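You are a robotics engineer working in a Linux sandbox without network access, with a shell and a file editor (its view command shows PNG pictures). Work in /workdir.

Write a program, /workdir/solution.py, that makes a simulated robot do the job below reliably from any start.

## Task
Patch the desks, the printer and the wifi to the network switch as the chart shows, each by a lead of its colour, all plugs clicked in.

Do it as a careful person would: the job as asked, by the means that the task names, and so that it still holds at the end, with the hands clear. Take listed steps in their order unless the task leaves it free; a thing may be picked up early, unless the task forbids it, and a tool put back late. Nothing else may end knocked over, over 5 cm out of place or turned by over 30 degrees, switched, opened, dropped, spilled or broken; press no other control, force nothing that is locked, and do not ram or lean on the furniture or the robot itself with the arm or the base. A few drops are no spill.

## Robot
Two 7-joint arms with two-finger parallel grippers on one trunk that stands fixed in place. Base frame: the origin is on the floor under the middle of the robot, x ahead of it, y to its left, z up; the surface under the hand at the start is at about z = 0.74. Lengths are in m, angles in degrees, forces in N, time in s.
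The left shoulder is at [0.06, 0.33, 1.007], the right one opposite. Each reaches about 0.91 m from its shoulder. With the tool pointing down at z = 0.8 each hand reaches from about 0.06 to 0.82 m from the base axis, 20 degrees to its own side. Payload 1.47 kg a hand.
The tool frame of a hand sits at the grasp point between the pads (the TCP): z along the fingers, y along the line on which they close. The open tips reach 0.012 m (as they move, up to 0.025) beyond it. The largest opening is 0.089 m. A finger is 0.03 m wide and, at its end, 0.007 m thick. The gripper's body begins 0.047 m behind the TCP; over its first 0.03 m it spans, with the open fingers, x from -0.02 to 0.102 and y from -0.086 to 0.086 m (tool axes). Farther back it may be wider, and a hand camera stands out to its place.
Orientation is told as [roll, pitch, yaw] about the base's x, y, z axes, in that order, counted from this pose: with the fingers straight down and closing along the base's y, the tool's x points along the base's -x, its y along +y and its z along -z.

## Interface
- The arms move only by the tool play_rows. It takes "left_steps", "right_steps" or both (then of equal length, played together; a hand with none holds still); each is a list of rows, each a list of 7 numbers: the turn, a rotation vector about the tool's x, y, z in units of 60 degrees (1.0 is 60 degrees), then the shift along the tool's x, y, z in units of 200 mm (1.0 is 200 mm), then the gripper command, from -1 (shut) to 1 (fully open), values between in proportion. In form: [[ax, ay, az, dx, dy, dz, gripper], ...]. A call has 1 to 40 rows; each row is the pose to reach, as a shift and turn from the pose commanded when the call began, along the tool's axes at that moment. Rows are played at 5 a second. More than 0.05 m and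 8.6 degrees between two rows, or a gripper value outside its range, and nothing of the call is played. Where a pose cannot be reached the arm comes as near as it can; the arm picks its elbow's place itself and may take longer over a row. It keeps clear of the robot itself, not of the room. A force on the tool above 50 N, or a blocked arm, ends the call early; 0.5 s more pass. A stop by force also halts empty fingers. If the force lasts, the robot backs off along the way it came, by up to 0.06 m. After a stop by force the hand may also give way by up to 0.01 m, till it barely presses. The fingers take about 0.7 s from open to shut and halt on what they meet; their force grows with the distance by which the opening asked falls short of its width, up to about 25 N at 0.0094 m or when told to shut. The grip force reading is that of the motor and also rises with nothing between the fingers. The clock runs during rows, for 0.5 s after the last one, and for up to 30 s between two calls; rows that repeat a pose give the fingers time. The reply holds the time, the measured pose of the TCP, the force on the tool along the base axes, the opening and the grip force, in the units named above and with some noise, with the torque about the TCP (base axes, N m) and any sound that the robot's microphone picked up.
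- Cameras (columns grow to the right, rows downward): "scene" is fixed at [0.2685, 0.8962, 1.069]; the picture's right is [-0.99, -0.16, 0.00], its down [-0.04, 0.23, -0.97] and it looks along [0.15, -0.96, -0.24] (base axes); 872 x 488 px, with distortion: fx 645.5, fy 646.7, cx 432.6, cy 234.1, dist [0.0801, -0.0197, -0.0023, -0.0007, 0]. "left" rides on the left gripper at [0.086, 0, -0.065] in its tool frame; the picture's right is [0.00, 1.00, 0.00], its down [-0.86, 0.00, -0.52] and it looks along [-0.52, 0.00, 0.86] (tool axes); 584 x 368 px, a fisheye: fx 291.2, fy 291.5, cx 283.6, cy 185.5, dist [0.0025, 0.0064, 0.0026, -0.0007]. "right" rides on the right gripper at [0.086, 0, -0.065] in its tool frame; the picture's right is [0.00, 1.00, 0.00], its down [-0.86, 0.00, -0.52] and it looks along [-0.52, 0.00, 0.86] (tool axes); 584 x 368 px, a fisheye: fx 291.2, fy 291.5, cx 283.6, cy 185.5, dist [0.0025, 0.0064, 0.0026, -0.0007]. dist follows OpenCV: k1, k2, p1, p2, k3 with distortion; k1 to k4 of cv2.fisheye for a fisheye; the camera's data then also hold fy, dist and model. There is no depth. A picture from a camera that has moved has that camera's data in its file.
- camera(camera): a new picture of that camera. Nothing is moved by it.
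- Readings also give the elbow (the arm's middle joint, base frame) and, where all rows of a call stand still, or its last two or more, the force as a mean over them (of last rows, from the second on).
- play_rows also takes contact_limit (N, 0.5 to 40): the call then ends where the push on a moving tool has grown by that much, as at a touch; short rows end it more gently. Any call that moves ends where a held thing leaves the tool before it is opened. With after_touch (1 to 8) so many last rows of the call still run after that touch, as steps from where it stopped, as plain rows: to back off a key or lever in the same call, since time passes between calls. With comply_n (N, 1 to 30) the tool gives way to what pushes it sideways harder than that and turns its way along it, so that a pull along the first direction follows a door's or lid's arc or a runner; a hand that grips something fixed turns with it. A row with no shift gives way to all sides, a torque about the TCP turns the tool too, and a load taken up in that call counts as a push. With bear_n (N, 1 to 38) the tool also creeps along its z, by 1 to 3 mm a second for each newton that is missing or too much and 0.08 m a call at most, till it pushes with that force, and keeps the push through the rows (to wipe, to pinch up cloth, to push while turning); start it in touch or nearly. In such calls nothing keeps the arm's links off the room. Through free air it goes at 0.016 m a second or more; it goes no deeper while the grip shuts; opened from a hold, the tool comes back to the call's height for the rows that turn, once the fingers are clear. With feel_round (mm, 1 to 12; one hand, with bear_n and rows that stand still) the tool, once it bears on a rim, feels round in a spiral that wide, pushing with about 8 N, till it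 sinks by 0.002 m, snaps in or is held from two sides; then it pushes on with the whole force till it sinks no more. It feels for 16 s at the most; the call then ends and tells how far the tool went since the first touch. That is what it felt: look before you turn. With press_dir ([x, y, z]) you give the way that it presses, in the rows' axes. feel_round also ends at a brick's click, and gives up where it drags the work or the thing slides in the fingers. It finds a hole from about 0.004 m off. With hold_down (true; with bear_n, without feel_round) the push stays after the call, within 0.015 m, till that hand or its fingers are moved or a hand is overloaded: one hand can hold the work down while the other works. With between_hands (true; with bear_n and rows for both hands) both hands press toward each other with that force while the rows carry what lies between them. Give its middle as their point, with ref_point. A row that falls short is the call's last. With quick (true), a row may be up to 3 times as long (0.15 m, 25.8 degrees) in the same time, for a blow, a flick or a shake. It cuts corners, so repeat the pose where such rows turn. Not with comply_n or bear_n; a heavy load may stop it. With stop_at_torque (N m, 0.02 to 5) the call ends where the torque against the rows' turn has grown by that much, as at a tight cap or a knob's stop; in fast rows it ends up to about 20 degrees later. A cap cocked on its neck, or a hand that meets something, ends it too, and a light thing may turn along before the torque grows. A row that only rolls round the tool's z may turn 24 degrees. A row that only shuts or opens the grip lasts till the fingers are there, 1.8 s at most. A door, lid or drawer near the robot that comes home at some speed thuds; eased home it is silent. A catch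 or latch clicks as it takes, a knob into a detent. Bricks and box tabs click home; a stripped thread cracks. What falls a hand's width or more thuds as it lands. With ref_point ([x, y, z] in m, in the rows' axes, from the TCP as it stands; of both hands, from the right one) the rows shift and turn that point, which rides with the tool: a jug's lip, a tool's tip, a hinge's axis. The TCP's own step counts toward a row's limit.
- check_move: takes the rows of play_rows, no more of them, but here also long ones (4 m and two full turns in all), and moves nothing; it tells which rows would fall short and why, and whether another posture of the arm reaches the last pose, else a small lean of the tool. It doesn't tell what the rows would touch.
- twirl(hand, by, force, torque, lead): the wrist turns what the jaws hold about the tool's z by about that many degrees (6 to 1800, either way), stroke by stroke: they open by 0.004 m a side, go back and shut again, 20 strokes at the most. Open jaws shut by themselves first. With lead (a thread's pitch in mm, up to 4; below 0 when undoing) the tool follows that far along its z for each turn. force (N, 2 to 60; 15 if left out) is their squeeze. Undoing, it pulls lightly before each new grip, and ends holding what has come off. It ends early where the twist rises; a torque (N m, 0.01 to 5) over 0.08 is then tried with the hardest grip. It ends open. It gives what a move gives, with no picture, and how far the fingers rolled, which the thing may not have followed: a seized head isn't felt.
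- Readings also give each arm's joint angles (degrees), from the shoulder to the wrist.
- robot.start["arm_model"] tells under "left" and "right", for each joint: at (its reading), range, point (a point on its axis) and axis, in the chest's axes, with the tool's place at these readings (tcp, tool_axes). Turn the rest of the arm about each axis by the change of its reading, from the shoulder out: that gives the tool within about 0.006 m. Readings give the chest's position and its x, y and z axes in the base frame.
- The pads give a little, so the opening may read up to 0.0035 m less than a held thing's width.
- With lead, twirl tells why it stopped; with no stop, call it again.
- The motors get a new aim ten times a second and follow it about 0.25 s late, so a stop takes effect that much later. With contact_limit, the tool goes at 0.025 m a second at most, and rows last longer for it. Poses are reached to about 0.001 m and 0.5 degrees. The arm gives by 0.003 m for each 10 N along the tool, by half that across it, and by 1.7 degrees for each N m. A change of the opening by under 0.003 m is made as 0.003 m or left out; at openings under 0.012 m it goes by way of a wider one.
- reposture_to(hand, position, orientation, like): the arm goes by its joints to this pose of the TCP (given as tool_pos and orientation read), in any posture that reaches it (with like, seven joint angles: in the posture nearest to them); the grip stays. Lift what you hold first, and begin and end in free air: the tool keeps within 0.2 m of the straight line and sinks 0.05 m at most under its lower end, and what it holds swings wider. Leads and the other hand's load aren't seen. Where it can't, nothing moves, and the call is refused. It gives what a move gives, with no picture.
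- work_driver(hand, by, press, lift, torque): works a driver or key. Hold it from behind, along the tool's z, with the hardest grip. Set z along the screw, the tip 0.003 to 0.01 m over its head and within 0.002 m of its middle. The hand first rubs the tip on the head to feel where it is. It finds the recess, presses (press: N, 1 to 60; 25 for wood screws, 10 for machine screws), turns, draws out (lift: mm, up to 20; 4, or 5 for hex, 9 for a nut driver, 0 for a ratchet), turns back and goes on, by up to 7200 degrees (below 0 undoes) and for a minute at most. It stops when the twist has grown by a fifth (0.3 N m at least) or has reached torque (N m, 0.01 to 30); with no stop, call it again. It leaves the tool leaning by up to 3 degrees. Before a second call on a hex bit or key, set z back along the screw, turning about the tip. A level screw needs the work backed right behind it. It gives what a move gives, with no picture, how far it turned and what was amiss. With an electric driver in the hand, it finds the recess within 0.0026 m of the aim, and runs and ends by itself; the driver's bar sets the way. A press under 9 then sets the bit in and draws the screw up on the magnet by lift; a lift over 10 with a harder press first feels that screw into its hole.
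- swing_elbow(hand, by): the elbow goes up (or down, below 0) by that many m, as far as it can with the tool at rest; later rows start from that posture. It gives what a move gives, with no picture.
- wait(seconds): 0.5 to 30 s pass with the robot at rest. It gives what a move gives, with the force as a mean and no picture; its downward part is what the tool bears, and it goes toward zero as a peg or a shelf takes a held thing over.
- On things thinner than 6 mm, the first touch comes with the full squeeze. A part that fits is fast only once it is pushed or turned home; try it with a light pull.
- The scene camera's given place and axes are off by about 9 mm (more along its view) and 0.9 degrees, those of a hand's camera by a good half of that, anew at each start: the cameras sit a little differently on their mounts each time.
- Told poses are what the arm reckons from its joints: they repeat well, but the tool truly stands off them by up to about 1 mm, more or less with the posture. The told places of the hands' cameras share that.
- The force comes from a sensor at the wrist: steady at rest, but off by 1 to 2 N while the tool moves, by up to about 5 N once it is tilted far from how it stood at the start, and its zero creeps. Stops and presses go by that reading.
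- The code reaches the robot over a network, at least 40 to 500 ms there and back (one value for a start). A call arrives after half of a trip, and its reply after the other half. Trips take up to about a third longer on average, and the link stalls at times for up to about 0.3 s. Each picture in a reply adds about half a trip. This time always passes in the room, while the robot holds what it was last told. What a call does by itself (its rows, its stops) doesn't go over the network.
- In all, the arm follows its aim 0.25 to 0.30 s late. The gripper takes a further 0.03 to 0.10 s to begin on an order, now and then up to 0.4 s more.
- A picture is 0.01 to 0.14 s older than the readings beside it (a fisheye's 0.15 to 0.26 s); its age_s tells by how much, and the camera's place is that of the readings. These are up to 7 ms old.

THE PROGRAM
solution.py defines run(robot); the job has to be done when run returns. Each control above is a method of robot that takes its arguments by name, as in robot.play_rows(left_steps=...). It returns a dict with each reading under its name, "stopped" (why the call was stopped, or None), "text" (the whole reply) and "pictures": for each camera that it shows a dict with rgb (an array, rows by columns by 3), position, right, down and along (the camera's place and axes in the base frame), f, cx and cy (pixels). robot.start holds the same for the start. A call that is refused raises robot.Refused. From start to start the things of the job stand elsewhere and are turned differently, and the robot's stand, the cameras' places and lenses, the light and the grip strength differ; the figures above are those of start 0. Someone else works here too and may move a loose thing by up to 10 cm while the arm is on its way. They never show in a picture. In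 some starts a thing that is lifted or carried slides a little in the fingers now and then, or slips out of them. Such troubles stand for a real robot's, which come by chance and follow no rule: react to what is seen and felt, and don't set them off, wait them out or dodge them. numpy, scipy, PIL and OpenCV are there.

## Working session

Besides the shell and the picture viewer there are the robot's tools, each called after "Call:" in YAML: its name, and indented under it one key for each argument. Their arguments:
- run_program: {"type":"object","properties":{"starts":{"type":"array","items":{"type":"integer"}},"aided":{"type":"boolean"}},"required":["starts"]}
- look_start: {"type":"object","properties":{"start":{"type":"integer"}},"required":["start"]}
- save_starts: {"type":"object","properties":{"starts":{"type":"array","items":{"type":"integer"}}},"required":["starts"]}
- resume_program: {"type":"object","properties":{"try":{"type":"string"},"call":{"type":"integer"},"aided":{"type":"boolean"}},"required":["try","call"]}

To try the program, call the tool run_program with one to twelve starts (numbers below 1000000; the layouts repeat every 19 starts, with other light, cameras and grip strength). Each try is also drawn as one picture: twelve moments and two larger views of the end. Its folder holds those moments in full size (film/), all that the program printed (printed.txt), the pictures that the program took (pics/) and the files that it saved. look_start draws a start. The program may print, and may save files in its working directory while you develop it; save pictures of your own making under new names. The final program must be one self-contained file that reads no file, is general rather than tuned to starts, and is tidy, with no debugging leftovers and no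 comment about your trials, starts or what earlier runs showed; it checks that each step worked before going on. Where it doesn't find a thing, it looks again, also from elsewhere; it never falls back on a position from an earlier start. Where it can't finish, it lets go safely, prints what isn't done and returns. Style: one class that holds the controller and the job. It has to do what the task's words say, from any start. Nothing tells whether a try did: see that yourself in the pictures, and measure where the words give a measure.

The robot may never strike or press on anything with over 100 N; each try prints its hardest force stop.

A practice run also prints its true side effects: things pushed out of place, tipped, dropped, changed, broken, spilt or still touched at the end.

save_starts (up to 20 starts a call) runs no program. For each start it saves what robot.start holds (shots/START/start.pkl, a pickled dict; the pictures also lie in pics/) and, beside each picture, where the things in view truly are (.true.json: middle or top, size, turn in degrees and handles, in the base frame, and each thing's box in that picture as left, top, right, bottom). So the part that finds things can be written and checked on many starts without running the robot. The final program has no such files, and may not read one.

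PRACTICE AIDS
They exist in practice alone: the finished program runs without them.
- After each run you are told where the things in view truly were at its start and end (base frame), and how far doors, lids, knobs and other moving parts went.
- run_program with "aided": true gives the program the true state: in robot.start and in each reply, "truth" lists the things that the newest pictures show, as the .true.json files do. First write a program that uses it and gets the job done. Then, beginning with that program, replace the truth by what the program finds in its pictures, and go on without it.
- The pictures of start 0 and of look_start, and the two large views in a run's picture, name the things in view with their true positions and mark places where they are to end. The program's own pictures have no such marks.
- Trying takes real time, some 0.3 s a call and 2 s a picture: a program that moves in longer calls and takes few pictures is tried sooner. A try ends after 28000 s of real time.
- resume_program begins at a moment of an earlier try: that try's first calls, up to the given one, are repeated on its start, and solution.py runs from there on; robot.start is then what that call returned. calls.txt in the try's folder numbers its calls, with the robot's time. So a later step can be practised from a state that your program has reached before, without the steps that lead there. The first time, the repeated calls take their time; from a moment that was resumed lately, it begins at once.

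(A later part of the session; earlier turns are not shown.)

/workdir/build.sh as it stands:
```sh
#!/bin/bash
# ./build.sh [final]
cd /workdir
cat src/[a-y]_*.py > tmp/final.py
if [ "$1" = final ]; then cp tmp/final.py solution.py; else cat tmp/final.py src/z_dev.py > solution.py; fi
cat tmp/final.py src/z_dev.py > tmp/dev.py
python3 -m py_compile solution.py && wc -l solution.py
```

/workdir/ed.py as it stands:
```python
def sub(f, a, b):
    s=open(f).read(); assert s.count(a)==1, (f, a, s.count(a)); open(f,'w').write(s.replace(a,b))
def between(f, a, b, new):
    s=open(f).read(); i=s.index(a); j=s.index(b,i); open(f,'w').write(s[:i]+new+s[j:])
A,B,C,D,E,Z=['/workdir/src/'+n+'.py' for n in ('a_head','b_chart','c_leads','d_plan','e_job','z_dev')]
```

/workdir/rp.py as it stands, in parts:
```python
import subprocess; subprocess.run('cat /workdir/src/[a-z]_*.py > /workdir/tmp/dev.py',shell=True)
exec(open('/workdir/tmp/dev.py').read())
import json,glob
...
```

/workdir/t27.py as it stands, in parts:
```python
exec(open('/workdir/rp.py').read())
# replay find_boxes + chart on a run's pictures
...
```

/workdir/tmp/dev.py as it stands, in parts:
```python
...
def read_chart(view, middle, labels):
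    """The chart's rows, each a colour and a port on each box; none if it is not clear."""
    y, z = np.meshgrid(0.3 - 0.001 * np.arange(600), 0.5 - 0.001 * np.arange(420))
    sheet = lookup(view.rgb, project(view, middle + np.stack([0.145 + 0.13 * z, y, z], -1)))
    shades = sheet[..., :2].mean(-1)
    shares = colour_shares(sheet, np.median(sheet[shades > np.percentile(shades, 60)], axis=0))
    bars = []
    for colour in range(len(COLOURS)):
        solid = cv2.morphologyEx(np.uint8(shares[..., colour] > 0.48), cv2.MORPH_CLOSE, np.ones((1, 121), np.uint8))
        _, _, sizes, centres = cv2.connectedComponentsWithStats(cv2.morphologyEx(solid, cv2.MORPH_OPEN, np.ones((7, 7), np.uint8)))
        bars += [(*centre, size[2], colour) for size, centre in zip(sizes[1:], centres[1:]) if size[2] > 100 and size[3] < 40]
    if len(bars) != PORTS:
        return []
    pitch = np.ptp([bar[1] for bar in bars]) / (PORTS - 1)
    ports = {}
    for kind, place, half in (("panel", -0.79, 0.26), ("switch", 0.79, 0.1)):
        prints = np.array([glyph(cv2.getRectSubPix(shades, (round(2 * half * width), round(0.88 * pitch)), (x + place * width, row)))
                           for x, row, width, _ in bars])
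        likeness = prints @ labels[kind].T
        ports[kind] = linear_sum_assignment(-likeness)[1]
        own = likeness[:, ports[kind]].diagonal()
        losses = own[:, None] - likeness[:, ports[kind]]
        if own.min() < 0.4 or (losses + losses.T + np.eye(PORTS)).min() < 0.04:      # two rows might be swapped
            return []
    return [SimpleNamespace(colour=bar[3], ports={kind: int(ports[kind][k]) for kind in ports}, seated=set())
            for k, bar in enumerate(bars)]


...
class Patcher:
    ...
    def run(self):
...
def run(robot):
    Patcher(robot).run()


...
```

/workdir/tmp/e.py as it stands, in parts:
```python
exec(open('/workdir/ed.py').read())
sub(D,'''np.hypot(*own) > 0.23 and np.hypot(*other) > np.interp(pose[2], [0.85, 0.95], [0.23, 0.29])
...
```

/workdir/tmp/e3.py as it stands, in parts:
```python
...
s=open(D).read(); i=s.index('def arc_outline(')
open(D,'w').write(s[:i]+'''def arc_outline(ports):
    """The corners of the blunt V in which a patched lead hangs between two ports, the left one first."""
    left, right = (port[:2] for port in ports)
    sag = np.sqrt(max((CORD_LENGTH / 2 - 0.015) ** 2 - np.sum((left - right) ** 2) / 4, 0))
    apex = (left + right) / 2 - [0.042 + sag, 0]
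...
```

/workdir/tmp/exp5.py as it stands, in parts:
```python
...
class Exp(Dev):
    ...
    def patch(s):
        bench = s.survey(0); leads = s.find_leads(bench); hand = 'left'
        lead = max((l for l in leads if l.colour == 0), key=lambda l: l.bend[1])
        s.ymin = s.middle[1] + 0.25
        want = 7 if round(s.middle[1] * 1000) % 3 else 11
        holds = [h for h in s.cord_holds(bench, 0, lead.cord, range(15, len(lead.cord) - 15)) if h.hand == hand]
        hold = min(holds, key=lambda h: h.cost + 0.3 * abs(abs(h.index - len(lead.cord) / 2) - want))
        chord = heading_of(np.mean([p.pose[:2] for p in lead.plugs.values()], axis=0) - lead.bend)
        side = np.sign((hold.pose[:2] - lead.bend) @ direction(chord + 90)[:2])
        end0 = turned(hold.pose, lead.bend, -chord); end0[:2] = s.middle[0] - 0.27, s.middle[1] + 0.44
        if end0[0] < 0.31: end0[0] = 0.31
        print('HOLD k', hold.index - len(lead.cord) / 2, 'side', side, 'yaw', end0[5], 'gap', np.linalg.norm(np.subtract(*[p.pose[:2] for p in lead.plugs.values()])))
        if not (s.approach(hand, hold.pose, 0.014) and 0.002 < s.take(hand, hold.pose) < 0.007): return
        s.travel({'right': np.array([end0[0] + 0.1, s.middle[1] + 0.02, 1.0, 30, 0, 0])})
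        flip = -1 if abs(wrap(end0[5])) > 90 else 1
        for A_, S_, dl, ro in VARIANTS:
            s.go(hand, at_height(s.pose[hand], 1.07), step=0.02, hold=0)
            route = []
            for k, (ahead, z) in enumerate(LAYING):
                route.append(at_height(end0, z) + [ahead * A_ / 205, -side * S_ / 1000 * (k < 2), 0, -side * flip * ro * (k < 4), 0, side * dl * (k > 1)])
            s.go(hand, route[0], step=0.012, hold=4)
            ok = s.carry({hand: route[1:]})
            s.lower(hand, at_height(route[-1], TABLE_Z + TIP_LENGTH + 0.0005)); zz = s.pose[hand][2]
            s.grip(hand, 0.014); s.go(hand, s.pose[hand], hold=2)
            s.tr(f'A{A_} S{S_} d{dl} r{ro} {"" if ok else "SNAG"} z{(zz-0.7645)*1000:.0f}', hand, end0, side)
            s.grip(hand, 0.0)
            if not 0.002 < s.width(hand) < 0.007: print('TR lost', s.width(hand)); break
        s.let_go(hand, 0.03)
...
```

```bash
cd /workdir && python3 - <<'E'
exec(open('/workdir/ed.py').read())
sub(B,".min() < 0.04: ",".min() < 0.03: ")
f='/workdir/tmp/exp5.py'
sub(f,"s.middle[1] + 0.44","s.middle[1] + 0.62")
sub(f,"s.middle[1] + 0.02, 1.0, 30, 0, 0","0.17, 1.02, 35, 0, 0")
sub(f,"s.ymin = s.middle[1] + 0.25","s.ymin = s.middle[1] + 0.4")
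sub(f,"end0[0] = 0.31\n","end0[0] = 0.31\n        end0[0] = min(end0[0], 0.33)\n")
sub(f,"want = 7 if round(s.middle[1] * 1000) % 3 else 11","want = 7 if os.getcwd()[-1] in '578' else 10")
sub('/workdir/rp.py',"import subprocess; subprocess.run('cat /workdir/src/[a-z]_*.py > /workdir/tmp/dev.py',shell=True)\nexec(open('/workdir/tmp/dev.py').read())","import glob\nexec(''.join(open(f).read() for f in sorted(glob.glob('/workdir/src/[a-z]_*.py'))))")
E
./build.sh; cat tmp/exp5.py >> solution.py; python3 -m py_compile solution.py
```

```text
1637 solution.py
```

Call:
run_program:
  starts: [5,17,11,13,8,14]
  aided: true

```text
start 5: the program ran to its end; ended at 527 s after 239 calls; force stops 0; side effects: none; picture: runs/025_start5/film.png
truly, at the start (base frame, m): blue patch lead middle [0.444, 0.12, 0.744]; blue plug middle [0.566, 0.164, 0.746], turned -79.0 degrees; blue plug middle [0.568, 0.125, 0.746], turned -78.0 degrees; blue patch lead middle [0.447, -0.102, 0.743]; blue plug middle [0.572, -0.078, 0.746], turned -88.0 degrees; blue plug middle [0.573, -0.118, 0.746], turned -88.0 degrees; blue patch lead middle [0.394, 0.454, 0.743]; blue plug middle [0.507, 0.397, 0.746], turned -125.0 degrees; blue plug middle [0.484, 0.364, 0.746], turned -126.0 degrees; green patch lead middle [0.458, -0.006, 0.743]; green plug middle [0.584, 0.007, 0.746], turned -94.0 degrees; green plug middle [0.582, -0.033, 0.746], turned -94.0 degrees; green patch lead middle [0.442, 0.235, 0.743]; green plug middle [0.569, 0.242, 0.746], turned -96.0 degrees; green plug middle [0.565, 0.202, 0.746], turned -96.0 degrees; green patch lead middle [0.503, -0.204, 0.743]
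truly, at the end (base frame, m): blue patch lead middle [0.444, 0.12, 0.744]; blue plug middle [0.566, 0.164, 0.746], turned -79.0 degrees; blue plug middle [0.568, 0.125, 0.746], turned -78.0 degrees; blue patch lead middle [0.447, -0.102, 0.743]; blue plug middle [0.572, -0.078, 0.746], turned -88.0 degrees; blue plug middle [0.573, -0.118, 0.746], turned -88.0 degrees; blue patch lead middle [0.397, 0.719, 0.749]; blue plug middle [0.511, 0.776, 0.747], turned 20.0 degrees; blue plug middle [0.525, 0.694, 0.747], turned 111.0 degrees; green patch lead middle [0.458, -0.006, 0.743]; green plug middle [0.584, 0.007, 0.746], turned -94.0 degrees; green plug middle [0.582, -0.033, 0.746], turned -94.0 degrees; green patch lead middle [0.442, 0.235, 0.743]; green plug middle [0.569, 0.242, 0.746], turned -96.0 degrees; green plug middle [0.565, 0.202, 0.746], turned -96.0 degrees; green patch lead middle [0.503, -0.204, 0.743]
END steps=0 seated=0 t=527.3 real=1219 cpu=12

start 17: the program ran to its end; ended at 152 s after 73 calls; force stops 0; side effects: none; picture: runs/025_start17/film.png
truly, at the start (base frame, m): blue patch lead middle [0.427, 0.137, 0.743]; blue plug middle [0.554, 0.145, 0.746], turned -95.0 degrees; blue plug middle [0.55, 0.105, 0.746], turned -95.0 degrees; blue patch lead middle [0.46, -0.111, 0.744]; blue plug middle [0.587, -0.093, 0.746], turned -89.0 degrees; blue plug middle [0.584, -0.132, 0.746], turned -92.0 degrees; blue patch lead middle [0.416, 0.455, 0.743]; blue plug middle [0.532, 0.404, 0.746], turned -123.0 degrees; blue plug middle [0.51, 0.37, 0.746], turned -123.0 degrees; green patch lead middle [0.494, -0.006, 0.743]; green plug middle [0.621, -0.003, 0.746], turned -98.0 degrees; green plug middle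 [0.616, -0.043, 0.746], turned -98.0 degrees; green patch lead middle [0.501, 0.178, 0.743]; green plug middle [0.62, 0.193, 0.746], turned -78.0 degrees; green plug middle [0.628, 0.154, 0.746], turned -79.0 degrees; green patch lead middle [0.461, -0.166, 0.744]
truly, at the end (base frame, m): blue patch lead middle [0.427, 0.137, 0.743]; blue plug middle [0.554, 0.145, 0.746], turned -95.0 degrees; blue plug middle [0.55, 0.105, 0.746], turned -95.0 degrees; blue patch lead middle [0.46, -0.111, 0.744]; blue plug middle [0.587, -0.093, 0.746], turned -89.0 degrees; blue plug middle [0.584, -0.132, 0.746], turned -92.0 degrees; blue patch lead middle [0.398, 0.72, 0.743]; blue plug middle [0.52, 0.729, 0.746], turned -85.0 degrees; blue plug middle [0.526, 0.699, 0.746], turned -98.0 degrees; green patch lead middle [0.494, -0.006, 0.743]; green plug middle [0.621, -0.003, 0.746], turned -98.0 degrees; green plug middle [0.616, -0.043, 0.746], turned -98.0 degrees; green patch lead middle [0.501, 0.178, 0.743]; green plug middle [0.62, 0.193, 0.746], turned -78.0 degrees; green plug middle [0.628, 0.154, 0.746], turned -79.0 degrees; green patch lead middle [0.461, -0.166, 0.744]
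END steps=0 seated=0 t=151.6 real=230 cpu=11

start 11: the program ran to its end; ended at 110 s after 64 calls; force stops 0; side effects: none; picture: runs/025_start11/film.png
truly, at the start (base frame, m): blue patch lead middle [0.292, 0.146, 0.743]; blue plug middle [0.414, 0.113, 0.746], turned -114.0 degrees; blue plug middle [0.397, 0.076, 0.746], turned -114.0 degrees; blue patch lead middle [0.427, -0.24, 0.745]; blue plug middle [0.552, -0.242, 0.746], turned -101.0 degrees; blue plug middle [0.544, -0.281, 0.746], turned -101.0 degrees; blue patch lead middle [0.458, 0.434, 0.743]; blue plug middle [0.578, 0.395, 0.746], turned -117.0 degrees; blue plug middle [0.561, 0.36, 0.746], turned -117.0 degrees; green patch lead middle [0.303, -0.081, 0.743]; green plug middle [0.43, -0.062, 0.746], turned -88.0 degrees; green plug middle [0.428, -0.102, 0.746], turned -92.0 degrees; green patch lead middle [0.316, 0.211, 0.743]; green plug middle [0.443, 0.198, 0.746], turned -105.0 degrees; green plug middle [0.432, 0.159, 0.746], turned -105.0 degrees; green patch lead middle [0.356, -0.175, 0.743]
truly, at the end (base frame, m): blue patch lead middle [0.292, 0.146, 0.743]; blue plug middle [0.414, 0.113, 0.746], turned -114.0 degrees; blue plug middle [0.397, 0.076, 0.746], turned -114.0 degrees; blue patch lead middle [0.427, -0.24, 0.745]; blue plug middle [0.552, -0.242, 0.746], turned -101.0 degrees; blue plug middle [0.544, -0.281, 0.746], turned -101.0 degrees; blue patch lead middle [0.361, 0.661, 0.743]; blue plug middle [0.488, 0.646, 0.746], turned -95.0 degrees; green patch lead middle [0.303, -0.081, 0.743]; green plug middle [0.43, -0.062, 0.746], turned -88.0 degrees; green plug middle [0.428, -0.102, 0.746], turned -92.0 degrees; green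 patch lead middle [0.316, 0.211, 0.743]; green plug middle [0.443, 0.198, 0.746], turned -105.0 degrees; green plug middle [0.432, 0.159, 0.746], turned -105.0 degrees; green patch lead middle [0.356, -0.175, 0.743]; green plug middle [0.472, -0.228, 0.746], turned -124.0 degrees
END steps=0 seated=0 t=109.8 real=180 cpu=11

start 13: the program ran to its end; ended at 110 s after 66 calls; force stops 0; side effects: none; picture: runs/025_start13/film.png
truly, at the start (base frame, m): blue patch lead middle [0.367, 0.151, 0.748]; blue plug middle [0.48, 0.096, 0.747], turned -126.0 degrees; blue plug middle [0.447, 0.047, 0.748], turned -136.0 degrees; blue patch lead middle [0.472, -0.178, 0.743]; blue plug middle [0.594, -0.143, 0.746], turned -83.0 degrees; blue plug middle [0.599, -0.182, 0.746], turned -83.0 degrees; blue patch lead middle [0.529, 0.339, 0.743]; blue plug middle [0.653, 0.365, 0.746], turned -87.0 degrees; blue plug middle [0.655, 0.325, 0.746], turned -87.0 degrees; green patch lead middle [0.429, -0.068, 0.743]; green plug middle [0.554, -0.05, 0.746], turned -91.0 degrees; green plug middle [0.554, -0.09, 0.746], turned -91.0 degrees; green patch lead middle [0.432, 0.139, 0.746]; green plug middle [0.55, 0.123, 0.747], turned -107.0 degrees; green plug middle [0.56, 0.143, 0.746], turned -84.0 degrees; green patch lead middle [0.43, -0.26, 0.743]
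truly, at the end (base frame, m): blue patch lead middle [0.367, 0.151, 0.748]; blue plug middle [0.48, 0.096, 0.747], turned -126.0 degrees; blue plug middle [0.447, 0.047, 0.748], turned -136.0 degrees; blue patch lead middle [0.472, -0.178, 0.743]; blue plug middle [0.594, -0.143, 0.746], turned -83.0 degrees; blue plug middle [0.599, -0.182, 0.746], turned -83.0 degrees; blue patch lead middle [0.382, 0.665, 0.743]; blue plug middle [0.509, 0.645, 0.746], turned -98.0 degrees; green patch lead middle [0.429, -0.068, 0.743]; green plug middle [0.554, -0.05, 0.746], turned -91.0 degrees; green plug middle [0.554, -0.09, 0.746], turned -91.0 degrees; green patch lead middle [0.432, 0.139, 0.746]; green plug middle [0.55, 0.123, 0.747], turned -107.0 degrees; green plug middle [0.56, 0.143, 0.746], turned -84.0 degrees; green patch lead middle [0.43, -0.26, 0.743]; green plug middle [0.555, -0.237, 0.746], turned -89.0 degrees
END steps=0 seated=0 t=110.3 real=186 cpu=11

start 8: the program ran to its end; ended at 115 s after 67 calls; force stops 0; side effects: none; picture: runs/025_start8/film.png
truly, at the start (base frame, m): blue patch lead middle [0.291, 0.147, 0.743]; blue plug middle [0.415, 0.181, 0.746], turned -83.0 degrees; blue plug middle [0.416, 0.126, 0.746], turned -90.0 degrees; blue patch lead middle [0.449, -0.272, 0.743]; blue plug middle [0.553, -0.199, 0.746], turned -64.0 degrees; blue plug middle [0.57, -0.235, 0.746], turned -64.0 degrees; blue patch lead middle [0.377, 0.349, 0.743]; blue plug middle [0.486, 0.414, 0.746], turned -68.0 degrees; blue plug middle [0.501, 0.377, 0.746], turned -68.0 degrees; green patch lead middle [0.311, 0.017, 0.747]; green plug middle [0.435, -0.017, 0.747], turned -114.0 degrees; green plug middle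 [0.414, -0.056, 0.747], turned -116.0 degrees; green patch lead middle [0.365, 0.128, 0.744]; green plug middle [0.488, 0.161, 0.746], turned -81.0 degrees; green plug middle [0.491, 0.122, 0.746], turned -85.0 degrees; green patch lead middle [0.307, -0.151, 0.743]
truly, at the end (base frame, m): blue patch lead middle [0.291, 0.147, 0.743]; blue plug middle [0.415, 0.181, 0.746], turned -83.0 degrees; blue plug middle [0.416, 0.126, 0.746], turned -90.0 degrees; blue patch lead middle [0.449, -0.272, 0.743]; blue plug middle [0.553, -0.199, 0.746], turned -64.0 degrees; blue plug middle [0.57, -0.235, 0.746], turned -64.0 degrees; blue patch lead middle [0.388, 0.732, 0.743]; blue plug middle [0.516, 0.745, 0.746], turned -96.0 degrees; blue plug middle [0.509, 0.691, 0.746], turned -98.0 degrees; green patch lead middle [0.311, 0.017, 0.747]; green plug middle [0.435, -0.017, 0.747], turned -114.0 degrees; green plug middle [0.414, -0.056, 0.747], turned -116.0 degrees; green patch lead middle [0.365, 0.128, 0.744]; green plug middle [0.488, 0.161, 0.746], turned -81.0 degrees; green plug middle [0.491, 0.122, 0.746], turned -85.0 degrees; green patch lead middle [0.307, -0.151, 0.743]
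END steps=0 seated=0 t=115.3 real=199 cpu=11

start 14: the program ran to its end; ended at 162 s after 79 calls; force stops 0; side effects: none; picture: runs/025_start14/film.png
truly, at the start (base frame, m): blue patch lead middle [0.348, 0.092, 0.743]; blue plug middle [0.473, 0.116, 0.746], turned -88.0 degrees; blue plug middle [0.474, 0.076, 0.746], turned -88.0 degrees; blue patch lead middle [0.346, -0.171, 0.743]; blue plug middle [0.469, -0.141, 0.746], turned -85.0 degrees; blue plug middle [0.473, -0.181, 0.746], turned -85.0 degrees; blue patch lead middle [0.332, 0.354, 0.743]; blue plug middle [0.458, 0.355, 0.746], turned -98.0 degrees; blue plug middle [0.453, 0.315, 0.746], turned -98.0 degrees; green patch lead middle [0.316, -0.105, 0.743]; green plug middle [0.429, -0.048, 0.746], turned -72.0 degrees; green plug middle [0.442, -0.086, 0.746], turned -72.0 degrees; green patch lead middle [0.328, 0.184, 0.743]; green plug middle [0.455, 0.194, 0.746], turned -95.0 degrees; green plug middle [0.451, 0.154, 0.746], turned -95.0 degrees; green patch lead middle [0.443, -0.283, 0.743]
truly, at the end (base frame, m): blue patch lead middle [0.348, 0.092, 0.743]; blue plug middle [0.473, 0.116, 0.746], turned -88.0 degrees; blue plug middle [0.474, 0.076, 0.746], turned -88.0 degrees; blue patch lead middle [0.346, -0.171, 0.743]; blue plug middle [0.469, -0.141, 0.746], turned -85.0 degrees; blue plug middle [0.473, -0.181, 0.746], turned -85.0 degrees; blue patch lead middle [0.359, 0.656, 0.743]; blue plug middle [0.485, 0.678, 0.746], turned -86.0 degrees; blue plug middle [0.481, 0.612, 0.746], turned -107.0 degrees; green patch lead middle [0.316, -0.105, 0.743]; green plug middle [0.429, -0.048, 0.746], turned -72.0 degrees; green plug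 middle [0.442, -0.086, 0.746], turned -72.0 degrees; green patch lead middle [0.328, 0.184, 0.743]; green plug middle [0.455, 0.194, 0.746], turned -95.0 degrees; green plug middle [0.451, 0.154, 0.746], turned -95.0 degrees; green patch lead middle [0.443, -0.283, 0.743]
END steps=0 seated=0 t=161.4 real=294 cpu=11
```

```bash
cd /workdir; for s in 5 17 11 13 8 14; do echo "== $s"; grep "^TR\|^HOLD\|Error" runs/025_start$s/out.txt | cut -c1-150; done
```

```text
== 5
HOLD k 7.0 side 1.0 yaw 188.3320755757458 gap 0.04022276833266404
TR A205 S50 d0 r0 SNAG z17 | 195,16 top16 h-84 | 198,-27 top15 h22 | leadtop 26
TR A205 S100 d0 r0  z7 | 191,29 top16 h-79 | 192,-43 top15 h13 | leadtop 24
TR A170 S50 d0 r0  z6 | 190,32 top15 h-78 | 195,-28 top15 h83 | leadtop 23
TR A170 S100 d0 r0  z6 | 190,36 top15 h-76 | 192,-47 top15 h77 | leadtop 23
TR A140 S50 d0 r0  z6 | 189,35 top15 h-76 | 194,-34 top15 h82 | leadtop 23
TR A140 S100 d0 r0  z6 | 187,38 top15 h-75 | 189,-53 top15 h74 | leadtop 23
TR A205 S50 d12 r0  z6 | 183,57 top15 h-74 | 196,-13 top15 h86 | leadtop 23
TR A170 S50 d12 r0  z5 | 183,57 top15 h-73 | 196,-16 top15 h85 | leadtop 23
TR A170 S0 d20 r0  z6 | 184,57 top15 h-75 | 195,13 top15 h46 | leadtop 26
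TR A170 S70 d0 r25  z6 | 190,20 top15 h-82 | 192,-38 top15 h81 | leadtop 23
TR A170 S70 d0 r-25  z6 | 186,43 top15 h-20 | 191,-33 top15 h13 | leadtop 26
TR A205 S0 d0 r0  z6 | 188,29 top15 h-79 | 194,-6 top15 h-88 | leadtop 23
TR A170 S100 d0 r0  z6 | 186,36 top15 h-75 | 188,-50 top15 h77 | leadtop 23
TR A170 S70 d12 r0  z6 | 181,57 top15 h-73 | 193,-28 top15 h80 | leadtop 23
== 17
HOLD k -9.0 side 1.0 yaw 181.37318251330086 gap 0.040221820307785275
TR A205 S50 d0 r0  z6 | 190,10 top12 h5 | 198,-23 top12 h-15 | leadtop 6
TR lost 0.0
== 11
HOLD k 10.0 side 1.0 yaw 175.3929730064452 gap 0.04017148261061157
TR A205 S50 d0 r0  z5 | 176,-4 top12 h1 | 178,-25 top12 h-5 | leadtop 6
TR lost 0.0
== 13
HOLD k 10.0 side 1.0 yaw 180.77605817002245 gap 0.04028266797428881
TR A205 S50 d0 r0  z5 | 175,11 top12 h7 | 179,-26 top12 h-8 | leadtop 6
TR lost 0.0
== 8
HOLD k -7.0 side 1.0 yaw 10.50196260252535 gap 0.03999910538816577
TR A205 S50 d0 r0 SNAG z58 | 206,24 top12 h-6 | 199,-30 top12 h-8 | leadtop 6
TR lost 0.0
== 14
HOLD k 10.0 side 1.0 yaw 181.35753248579582 gap 0.03994202355162897
TR A205 S50 d0 r0  z3 | 174,9 top12 h4 | 176,-30 top12 h-4 | leadtop 6
TR A205 S100 d0 r0  z6 | 175,8 top12 h4 | 171,-58 top12 h-17 | leadtop 6
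TR lost 0.0
```

```bash
cd /workdir && wc -l src/*.py && cat src/a_head.py
```

```text
  261 src/a_head.py
   62 src/b_chart.py
  380 src/c_leads.py
   95 src/d_plan.py
  733 src/e_job.py
  106 src/z_dev.py
 1637 total
"""Patch the panel to the network switch as the chart shows.

The hand cameras are calibrated on the two rows of ports and the chart is read.
Then, plug by plug, the bench is surveyed, the leads are traced, and a plug is
measured from close by, picked up and pushed home until it clicks. A plug that is
covered, out of reach or on its side is first moved to a clear spot.
"""
import contextlib
import functools
import itertools
from types import SimpleNamespace

import cv2
import numpy as np
from scipy.ndimage import gaussian_filter1d, map_coordinates
from scipy.optimize import least_squares, linear_sum_assignment
from scipy.spatial.transform import Rotation

HANDS = ("left", "right")
SIDE = {"left": 1, "right": -1}
OTHER = {"left": "right", "right": "left"}
BOX_OF = {"left": "panel", "right": "switch"}
COLOURS = ("blue", "green", "yellow", "red")
UP = np.array([0.0, 0.0, 1.0])

# The equipment. Lengths are in m, angles in degrees, forces in N.
TABLE_Z = 0.74
PORTS = 8
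PORT_PITCH = 0.028
PORT_HEIGHT = 0.040                     # above the table
BOX_SIZE = (0.085, 0.25, 0.075)         # depth, width, height
TABLE_DEPTH = 0.35                      # from the front edge to the boxes
RACK = np.array([[-0.30, -0.70, 0.0], [-0.02, -0.45, 0.255]])   # corners, from the boxes' middle
BODY = np.array([0.025, 0.014, 0.012])  # a plug's coloured body: length, width, height
NOSE_TIP = 0.027                        # ahead of the body's middle
BOOT_END = 0.022                        # behind it
SEATED_DEPTH = 0.0125                   # of the nose's tip in a port
CATCH_DEPTH = 0.0075                    # where the catch begins to resist
CORD_LENGTH = 0.42
LEAD_LENGTH = 0.215                     # from the bend to the plugs
CORD_STEP = 0.006                       # between the points of a traced cord

# The robot.
SHOULDER = np.array([0.06, 0.33, 1.007])
REACH = 0.625                           # of the wrist from the shoulder, the elbow still well bent
FAR_TILT = 8                            # of a hand, back toward the robot, for a port beyond that
FULL_OPENING = 0.089
LOOK_OPENING = 0.014                    # the fingers hide least when nearly shut
TIP_LENGTH = 0.0245                     # from the TCP to the nearly shut finger tips
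CAMERA_IN_TOOL = np.array([0.086, 0.0, -0.065])
ELBOW_UP = [0.0, 0.0, 0.0, 110.0, 0.0, 90.0, -130.0]     # joint angles
WRIST = 0.247                           # behind the TCP
WRIST_CRANK = 0.076                     # from the tool's axis toward the shoulder
SPREAD = 0.155                          # between the two plugs as the second is taken
LEAN = 20                               # of the first hand, away from the second
SWING_Z = 0.82
CARRY_Z = 0.855
TRAVEL_Z = 0.90
HANGING_Z = 0.97                        # a lead held by both plugs is off the table
DANGLING_Z = 1.07                       # the plugs of a lead held by its bend pass over the others
PARKING_Z = 1.06                        # over the file rack
LAYING = ((0.205, DANGLING_Z), (0.20, 1.03), (0.10, 0.955), (0.055, 0.90), (0.02, 0.835), (0.0, 0.775))    # ahead, z
GRIP_HEIGHT = TIP_LENGTH - 0.001        # over a plug's middle: the fingers pass over cords and seated plugs

# A plug's aim at a port: its nose's depth, left and up, and its roll and pitch.
INWARD = np.array([1.0, 0, 0, 0, 0])
SAG = np.array([0, 0, -0.43, 0, 170])   # of the arm under a push, for each m that it lags
SEARCH = np.array([(0, left * 0.002, up * 0.0025, roll * 5, pitch * 6) for left, up, roll, pitch in (
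    (0, 0, 0, 0), (0, 1, 0, 0), (0, 0, 0, 1), (0, 0, 0, -1), (0, -1, 0, 0), (0, 2, 0, 0), (1, 0, 0, 0), (-1, 0, 0, 0),
    (0, -2, 0, 0), (0, 0, 1, 0), (0, 0, -1, 0), (0, 0, 0, 2), (0, 0, 0, -2), (0, 3, 0, 0),
    (1, 1, 0, 0), (-1, 1, 0, 0), (1, -1, 0, 0), (-1, -1, 0, 0))])


# ---------------------------------------------------------------- geometry

def tool_axes(roll=0.0, pitch=0.0, yaw=0.0):
    """The tool's axes, as columns, for an orientation as the robot tells it."""
    turn = Rotation.from_euler("xyz", [roll, pitch, yaw], degrees=True)
    return turn.as_matrix() @ np.diag([-1.0, 1.0, -1.0])


def wrap(angle):
    return (angle + 180) % 360 - 180


def direction(heading):
    """The level unit vector of a heading."""
    return np.array([np.cos(np.radians(heading)), np.sin(np.radians(heading)), 0 * heading])


def heading_of(vector):
    return np.degrees(np.arctan2(vector[1], vector[0]))


def turned(pose, centre, angle):
    """A pose turned about the vertical through a centre."""
    offset = Rotation.from_euler("z", angle, degrees=True).apply([*(pose[:2] - centre[:2]), 0])
    return np.array([*(centre[:2] + offset[:2]), *pose[2:5], pose[5] + angle])


def at_height(pose, z):
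    return np.array([*pose[:2], z, *pose[3:]])


def lattice(*axes):
    """All combinations of the values along each axis, one to a row."""
    return np.stack(np.meshgrid(*axes, indexing="ij"), -1).reshape(-1, len(axes))


def port_place(box, port, right=0.0, down=0.0):
    """A point on a box's face, counted from the middle of one of its ports."""
    across, down = np.broadcast_arrays((port - (PORTS - 1) / 2) * PORT_PITCH + right, down)
    return box[:3] - across[..., None] * direction(box[3] + 90) - down[..., None] * UP


def inside_box(box, points, margin=0.0):
    """Whether points lie in a box, given by the middle of its ports and its heading."""
    offset = points - box[:3]
    depth, across = offset @ direction(box[3]), offset @ direction(box[3] + 90)
    return ((depth > -margin) & (depth < BOX_SIZE[0] + margin)
            & (np.abs(across) < BOX_SIZE[1] / 2 + margin)
            & (offset[..., 2] < BOX_SIZE[2] - PORT_HEIGHT + margin))


# ---------------------------------------------------------------- cameras

def make_view(picture, mount=None):
    """A hand camera's picture, its place corrected by the mount's shift and turn."""
    left, _, right = np.linalg.svd(np.array([picture[k] for k in ("right", "down", "along")]).T)
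    view = SimpleNamespace(
        rgb=np.asarray(picture["rgb"], np.float32), told_axes=left @ right,
        told_centre=np.array(picture["position"], float), dist=np.array(picture["dist"]),
        focal=np.array([picture["f"], picture["fy"]]),
        middle=np.array([picture["cx"], picture["cy"]]))
    return remount(view, np.zeros(6) if mount is None else mount)


def remount(view, mount):
    view.centre = view.told_centre + view.told_axes @ mount[:3]
    view.axes = view.told_axes @ Rotation.from_rotvec(mount[3:]).as_matrix()
    return view


def project(view, points):
    """The fisheye pixels of points in the base frame."""
    local = (points - view.centre) @ view.axes
    radius = np.hypot(local[..., 0], local[..., 1])
    angle = np.arctan2(radius, local[..., 2])
    bent = angle * np.polyval([*view.dist[::-1], 1.0], angle * angle)
    return local[..., :2] * (bent / np.maximum(radius, 1e-9))[..., None] * view.focal + view.middle


def lookup(image, pixels):
    """An image's values at any array of (column, row) places; zero outside it."""
    flat = pixels.reshape(-1, 2).astype(np.float32)
    padded = np.pad(flat, ((0, -len(flat) % 1024), (0, 0))).reshape(-1, 1024, 2)
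    values = cv2.remap(image, padded, None, cv2.INTER_LINEAR)
    return values.reshape(-1, *image.shape[2:])[:len(flat)].reshape(pixels.shape[:-1] + image.shape[2:])


def brightness(view, points):
    """The picture's red and green at points; blue would drown the switch's print."""
    return lookup(view.rgb, project(view, points))[..., :2].mean(-1)


# ---------------------------------------------------------------- ports

def port_template(kind, cell, blur):
    """A port: dark on the white panel, a bright frame on the dark switch."""
    fine = 8
    across, up = (np.abs(np.arange(-n * fine - fine // 2, n * fine + fine // 2) + 0.5) * cell / fine
                  for n in (round(0.011 / cell), round(0.009 / cell)))
    outside = np.maximum(across[None] - 0.007, up[:, None] - 0.005)
    if kind == "panel":
        shades = np.where(outside < 0, 0.0, 1.0)
    else:
        shades = np.select([outside < -0.0003, outside < 0.0005], [0.25, 1.0], 0.0)
    shades = cv2.resize(shades.astype(np.float32), None, fx=1 / fine, fy=1 / fine,
                        interpolation=cv2.INTER_AREA)
    return cv2.GaussianBlur(shades, (0, 0), blur / cell)


def find_box(view, kind):
    """Search a picture for a row of ports; give the match and the box's rough place."""
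    cell, level = 0.001, TABLE_Z + PORT_HEIGHT
    ys, zs = view.centre[1] + 0.4 - cell * np.arange(800), level + 0.02 - cell * np.arange(40)
    grid_y, grid_z = np.meshgrid(ys, zs)
    step = round(PORT_PITCH / cell)
    best = (-1.0, None)
    for x in np.arange(view.centre[0] + 0.12, view.centre[0] + 0.5, 0.008):
        face = brightness(view, np.stack([np.full_like(grid_y, x), grid_y, grid_z], -1))
        template = port_template(kind, cell, np.hypot(x - view.centre[0], view.centre[2] - level) / view.focal[0])
        match = cv2.dilate(cv2.matchTemplate(face, template, cv2.TM_CCOEFF_NORMED), np.ones((5, 3), np.uint8))
        width = match.shape[1] - (PORTS - 1) * step
        comb = sum(match[:, k * step:k * step + width] for k in range(PORTS)) / PORTS
        row, column = np.unravel_index(comb.argmax(), comb.shape)
        if comb[row, column] > best[0]:
            y = ys[column + template.shape[1] // 2] - (PORTS - 1) / 2 * PORT_PITCH
            ray = np.array([x, y, zs[row + template.shape[0] // 2]]) - view.centre
            best = (comb[row, column], np.append(view.centre + ray * (level - view.centre[2]) / ray[2], 0.0))
    return best


def measure_ports(view, box, kind, search):
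    """The pixels of the ports that a picture shows well, near where they are expected."""
    cell = 0.0004
    right, down = (cell * np.arange(-n, n + 1) for n in (round((h + search) / cell) for h in (0.011, 0.009)))
    found = []
    for port in range(PORTS):
        place = port_place(box, port)
        pixel, sight = project(view, place), place - view.centre
        distance = np.linalg.norm(sight)
        if np.any(np.abs(pixel - view.middle) > view.middle - 20) or sight @ direction(box[3]) < 0.45 * distance:
            continue
        face = brightness(view, port_place(box, port, right[None], down[:, None]))
        match = cv2.matchTemplate(face, port_template(kind, cell, distance / view.focal[0]), cv2.TM_CCOEFF_NORMED)
        row, column = np.unravel_index(match.argmax(), match.shape)
        if match[row, column] < (0.9 if kind == "panel" else 0.6) \
                or not (0 < row < match.shape[0] - 1 and 0 < column < match.shape[1] - 1):
            continue
        shift = []
        for line, k in ((match[row], column), (match[:, column], row)):
            before, peak, after = line[k - 1:k + 2]
            shift.append(cell * (k - (len(line) - 1) / 2 + 0.5 * (before - after) / min(before - 2 * peak + after, -1e-9)))
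        found.append((port, project(view, port_place(box, port, *shift))))
    return found


def calibrate(views, boxes, mounts):
    """Fit the boxes' places and the cameras' mounts to the ports in the views.

    Gives the boxes, the mounts and how many ports of each box agree with the fit.
    """
    def unpack(values):
        return dict(zip(boxes, values[:8].reshape(2, 4))), dict(zip(HANDS, values[8:].reshape(2, 6)))

    def misses(values):
        placed, mounted = unpack(values)
        return [project(remount(view, mounted[view.hand]), port_place(placed[kind], ports)) - pixels
                for view, kind, ports, pixels in seen]

    def residuals(values):
        miss = np.concatenate([np.zeros((0, 2)), *misses(values)]).ravel()
        return np.concatenate([
            miss / (1 + (miss / (search * 250)) ** 2) ** 0.25,
            (values[8:].reshape(2, 6) / np.repeat([0.004, 0.007], 3)).ravel(),
            (values[[2, 6]] - TABLE_Z - PORT_HEIGHT) / 0.0001, values[[3, 7]] / 0.3])

    values = np.concatenate([*boxes.values(), *mounts.values()])
    for search in (0.012, 0.008, 0.004):
        placed, mounted = unpack(values)
        seen = []
        for view, kind in itertools.product(views, boxes):
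            found = measure_ports(remount(view, mounted[view.hand]), placed[kind], kind, search)
            if len(found) >= 3:
                seen.append((view, kind, *map(np.array, zip(*found))))
        values = least_squares(residuals, values, x_scale="jac").x
    agreed = dict.fromkeys(boxes, 0)
    for (_, kind, _, _), miss in zip(seen, misses(values)):
        agreed[kind] += int(np.sum(np.linalg.norm(miss, axis=1) < 2.0))
    return (*unpack(values), agreed)
```

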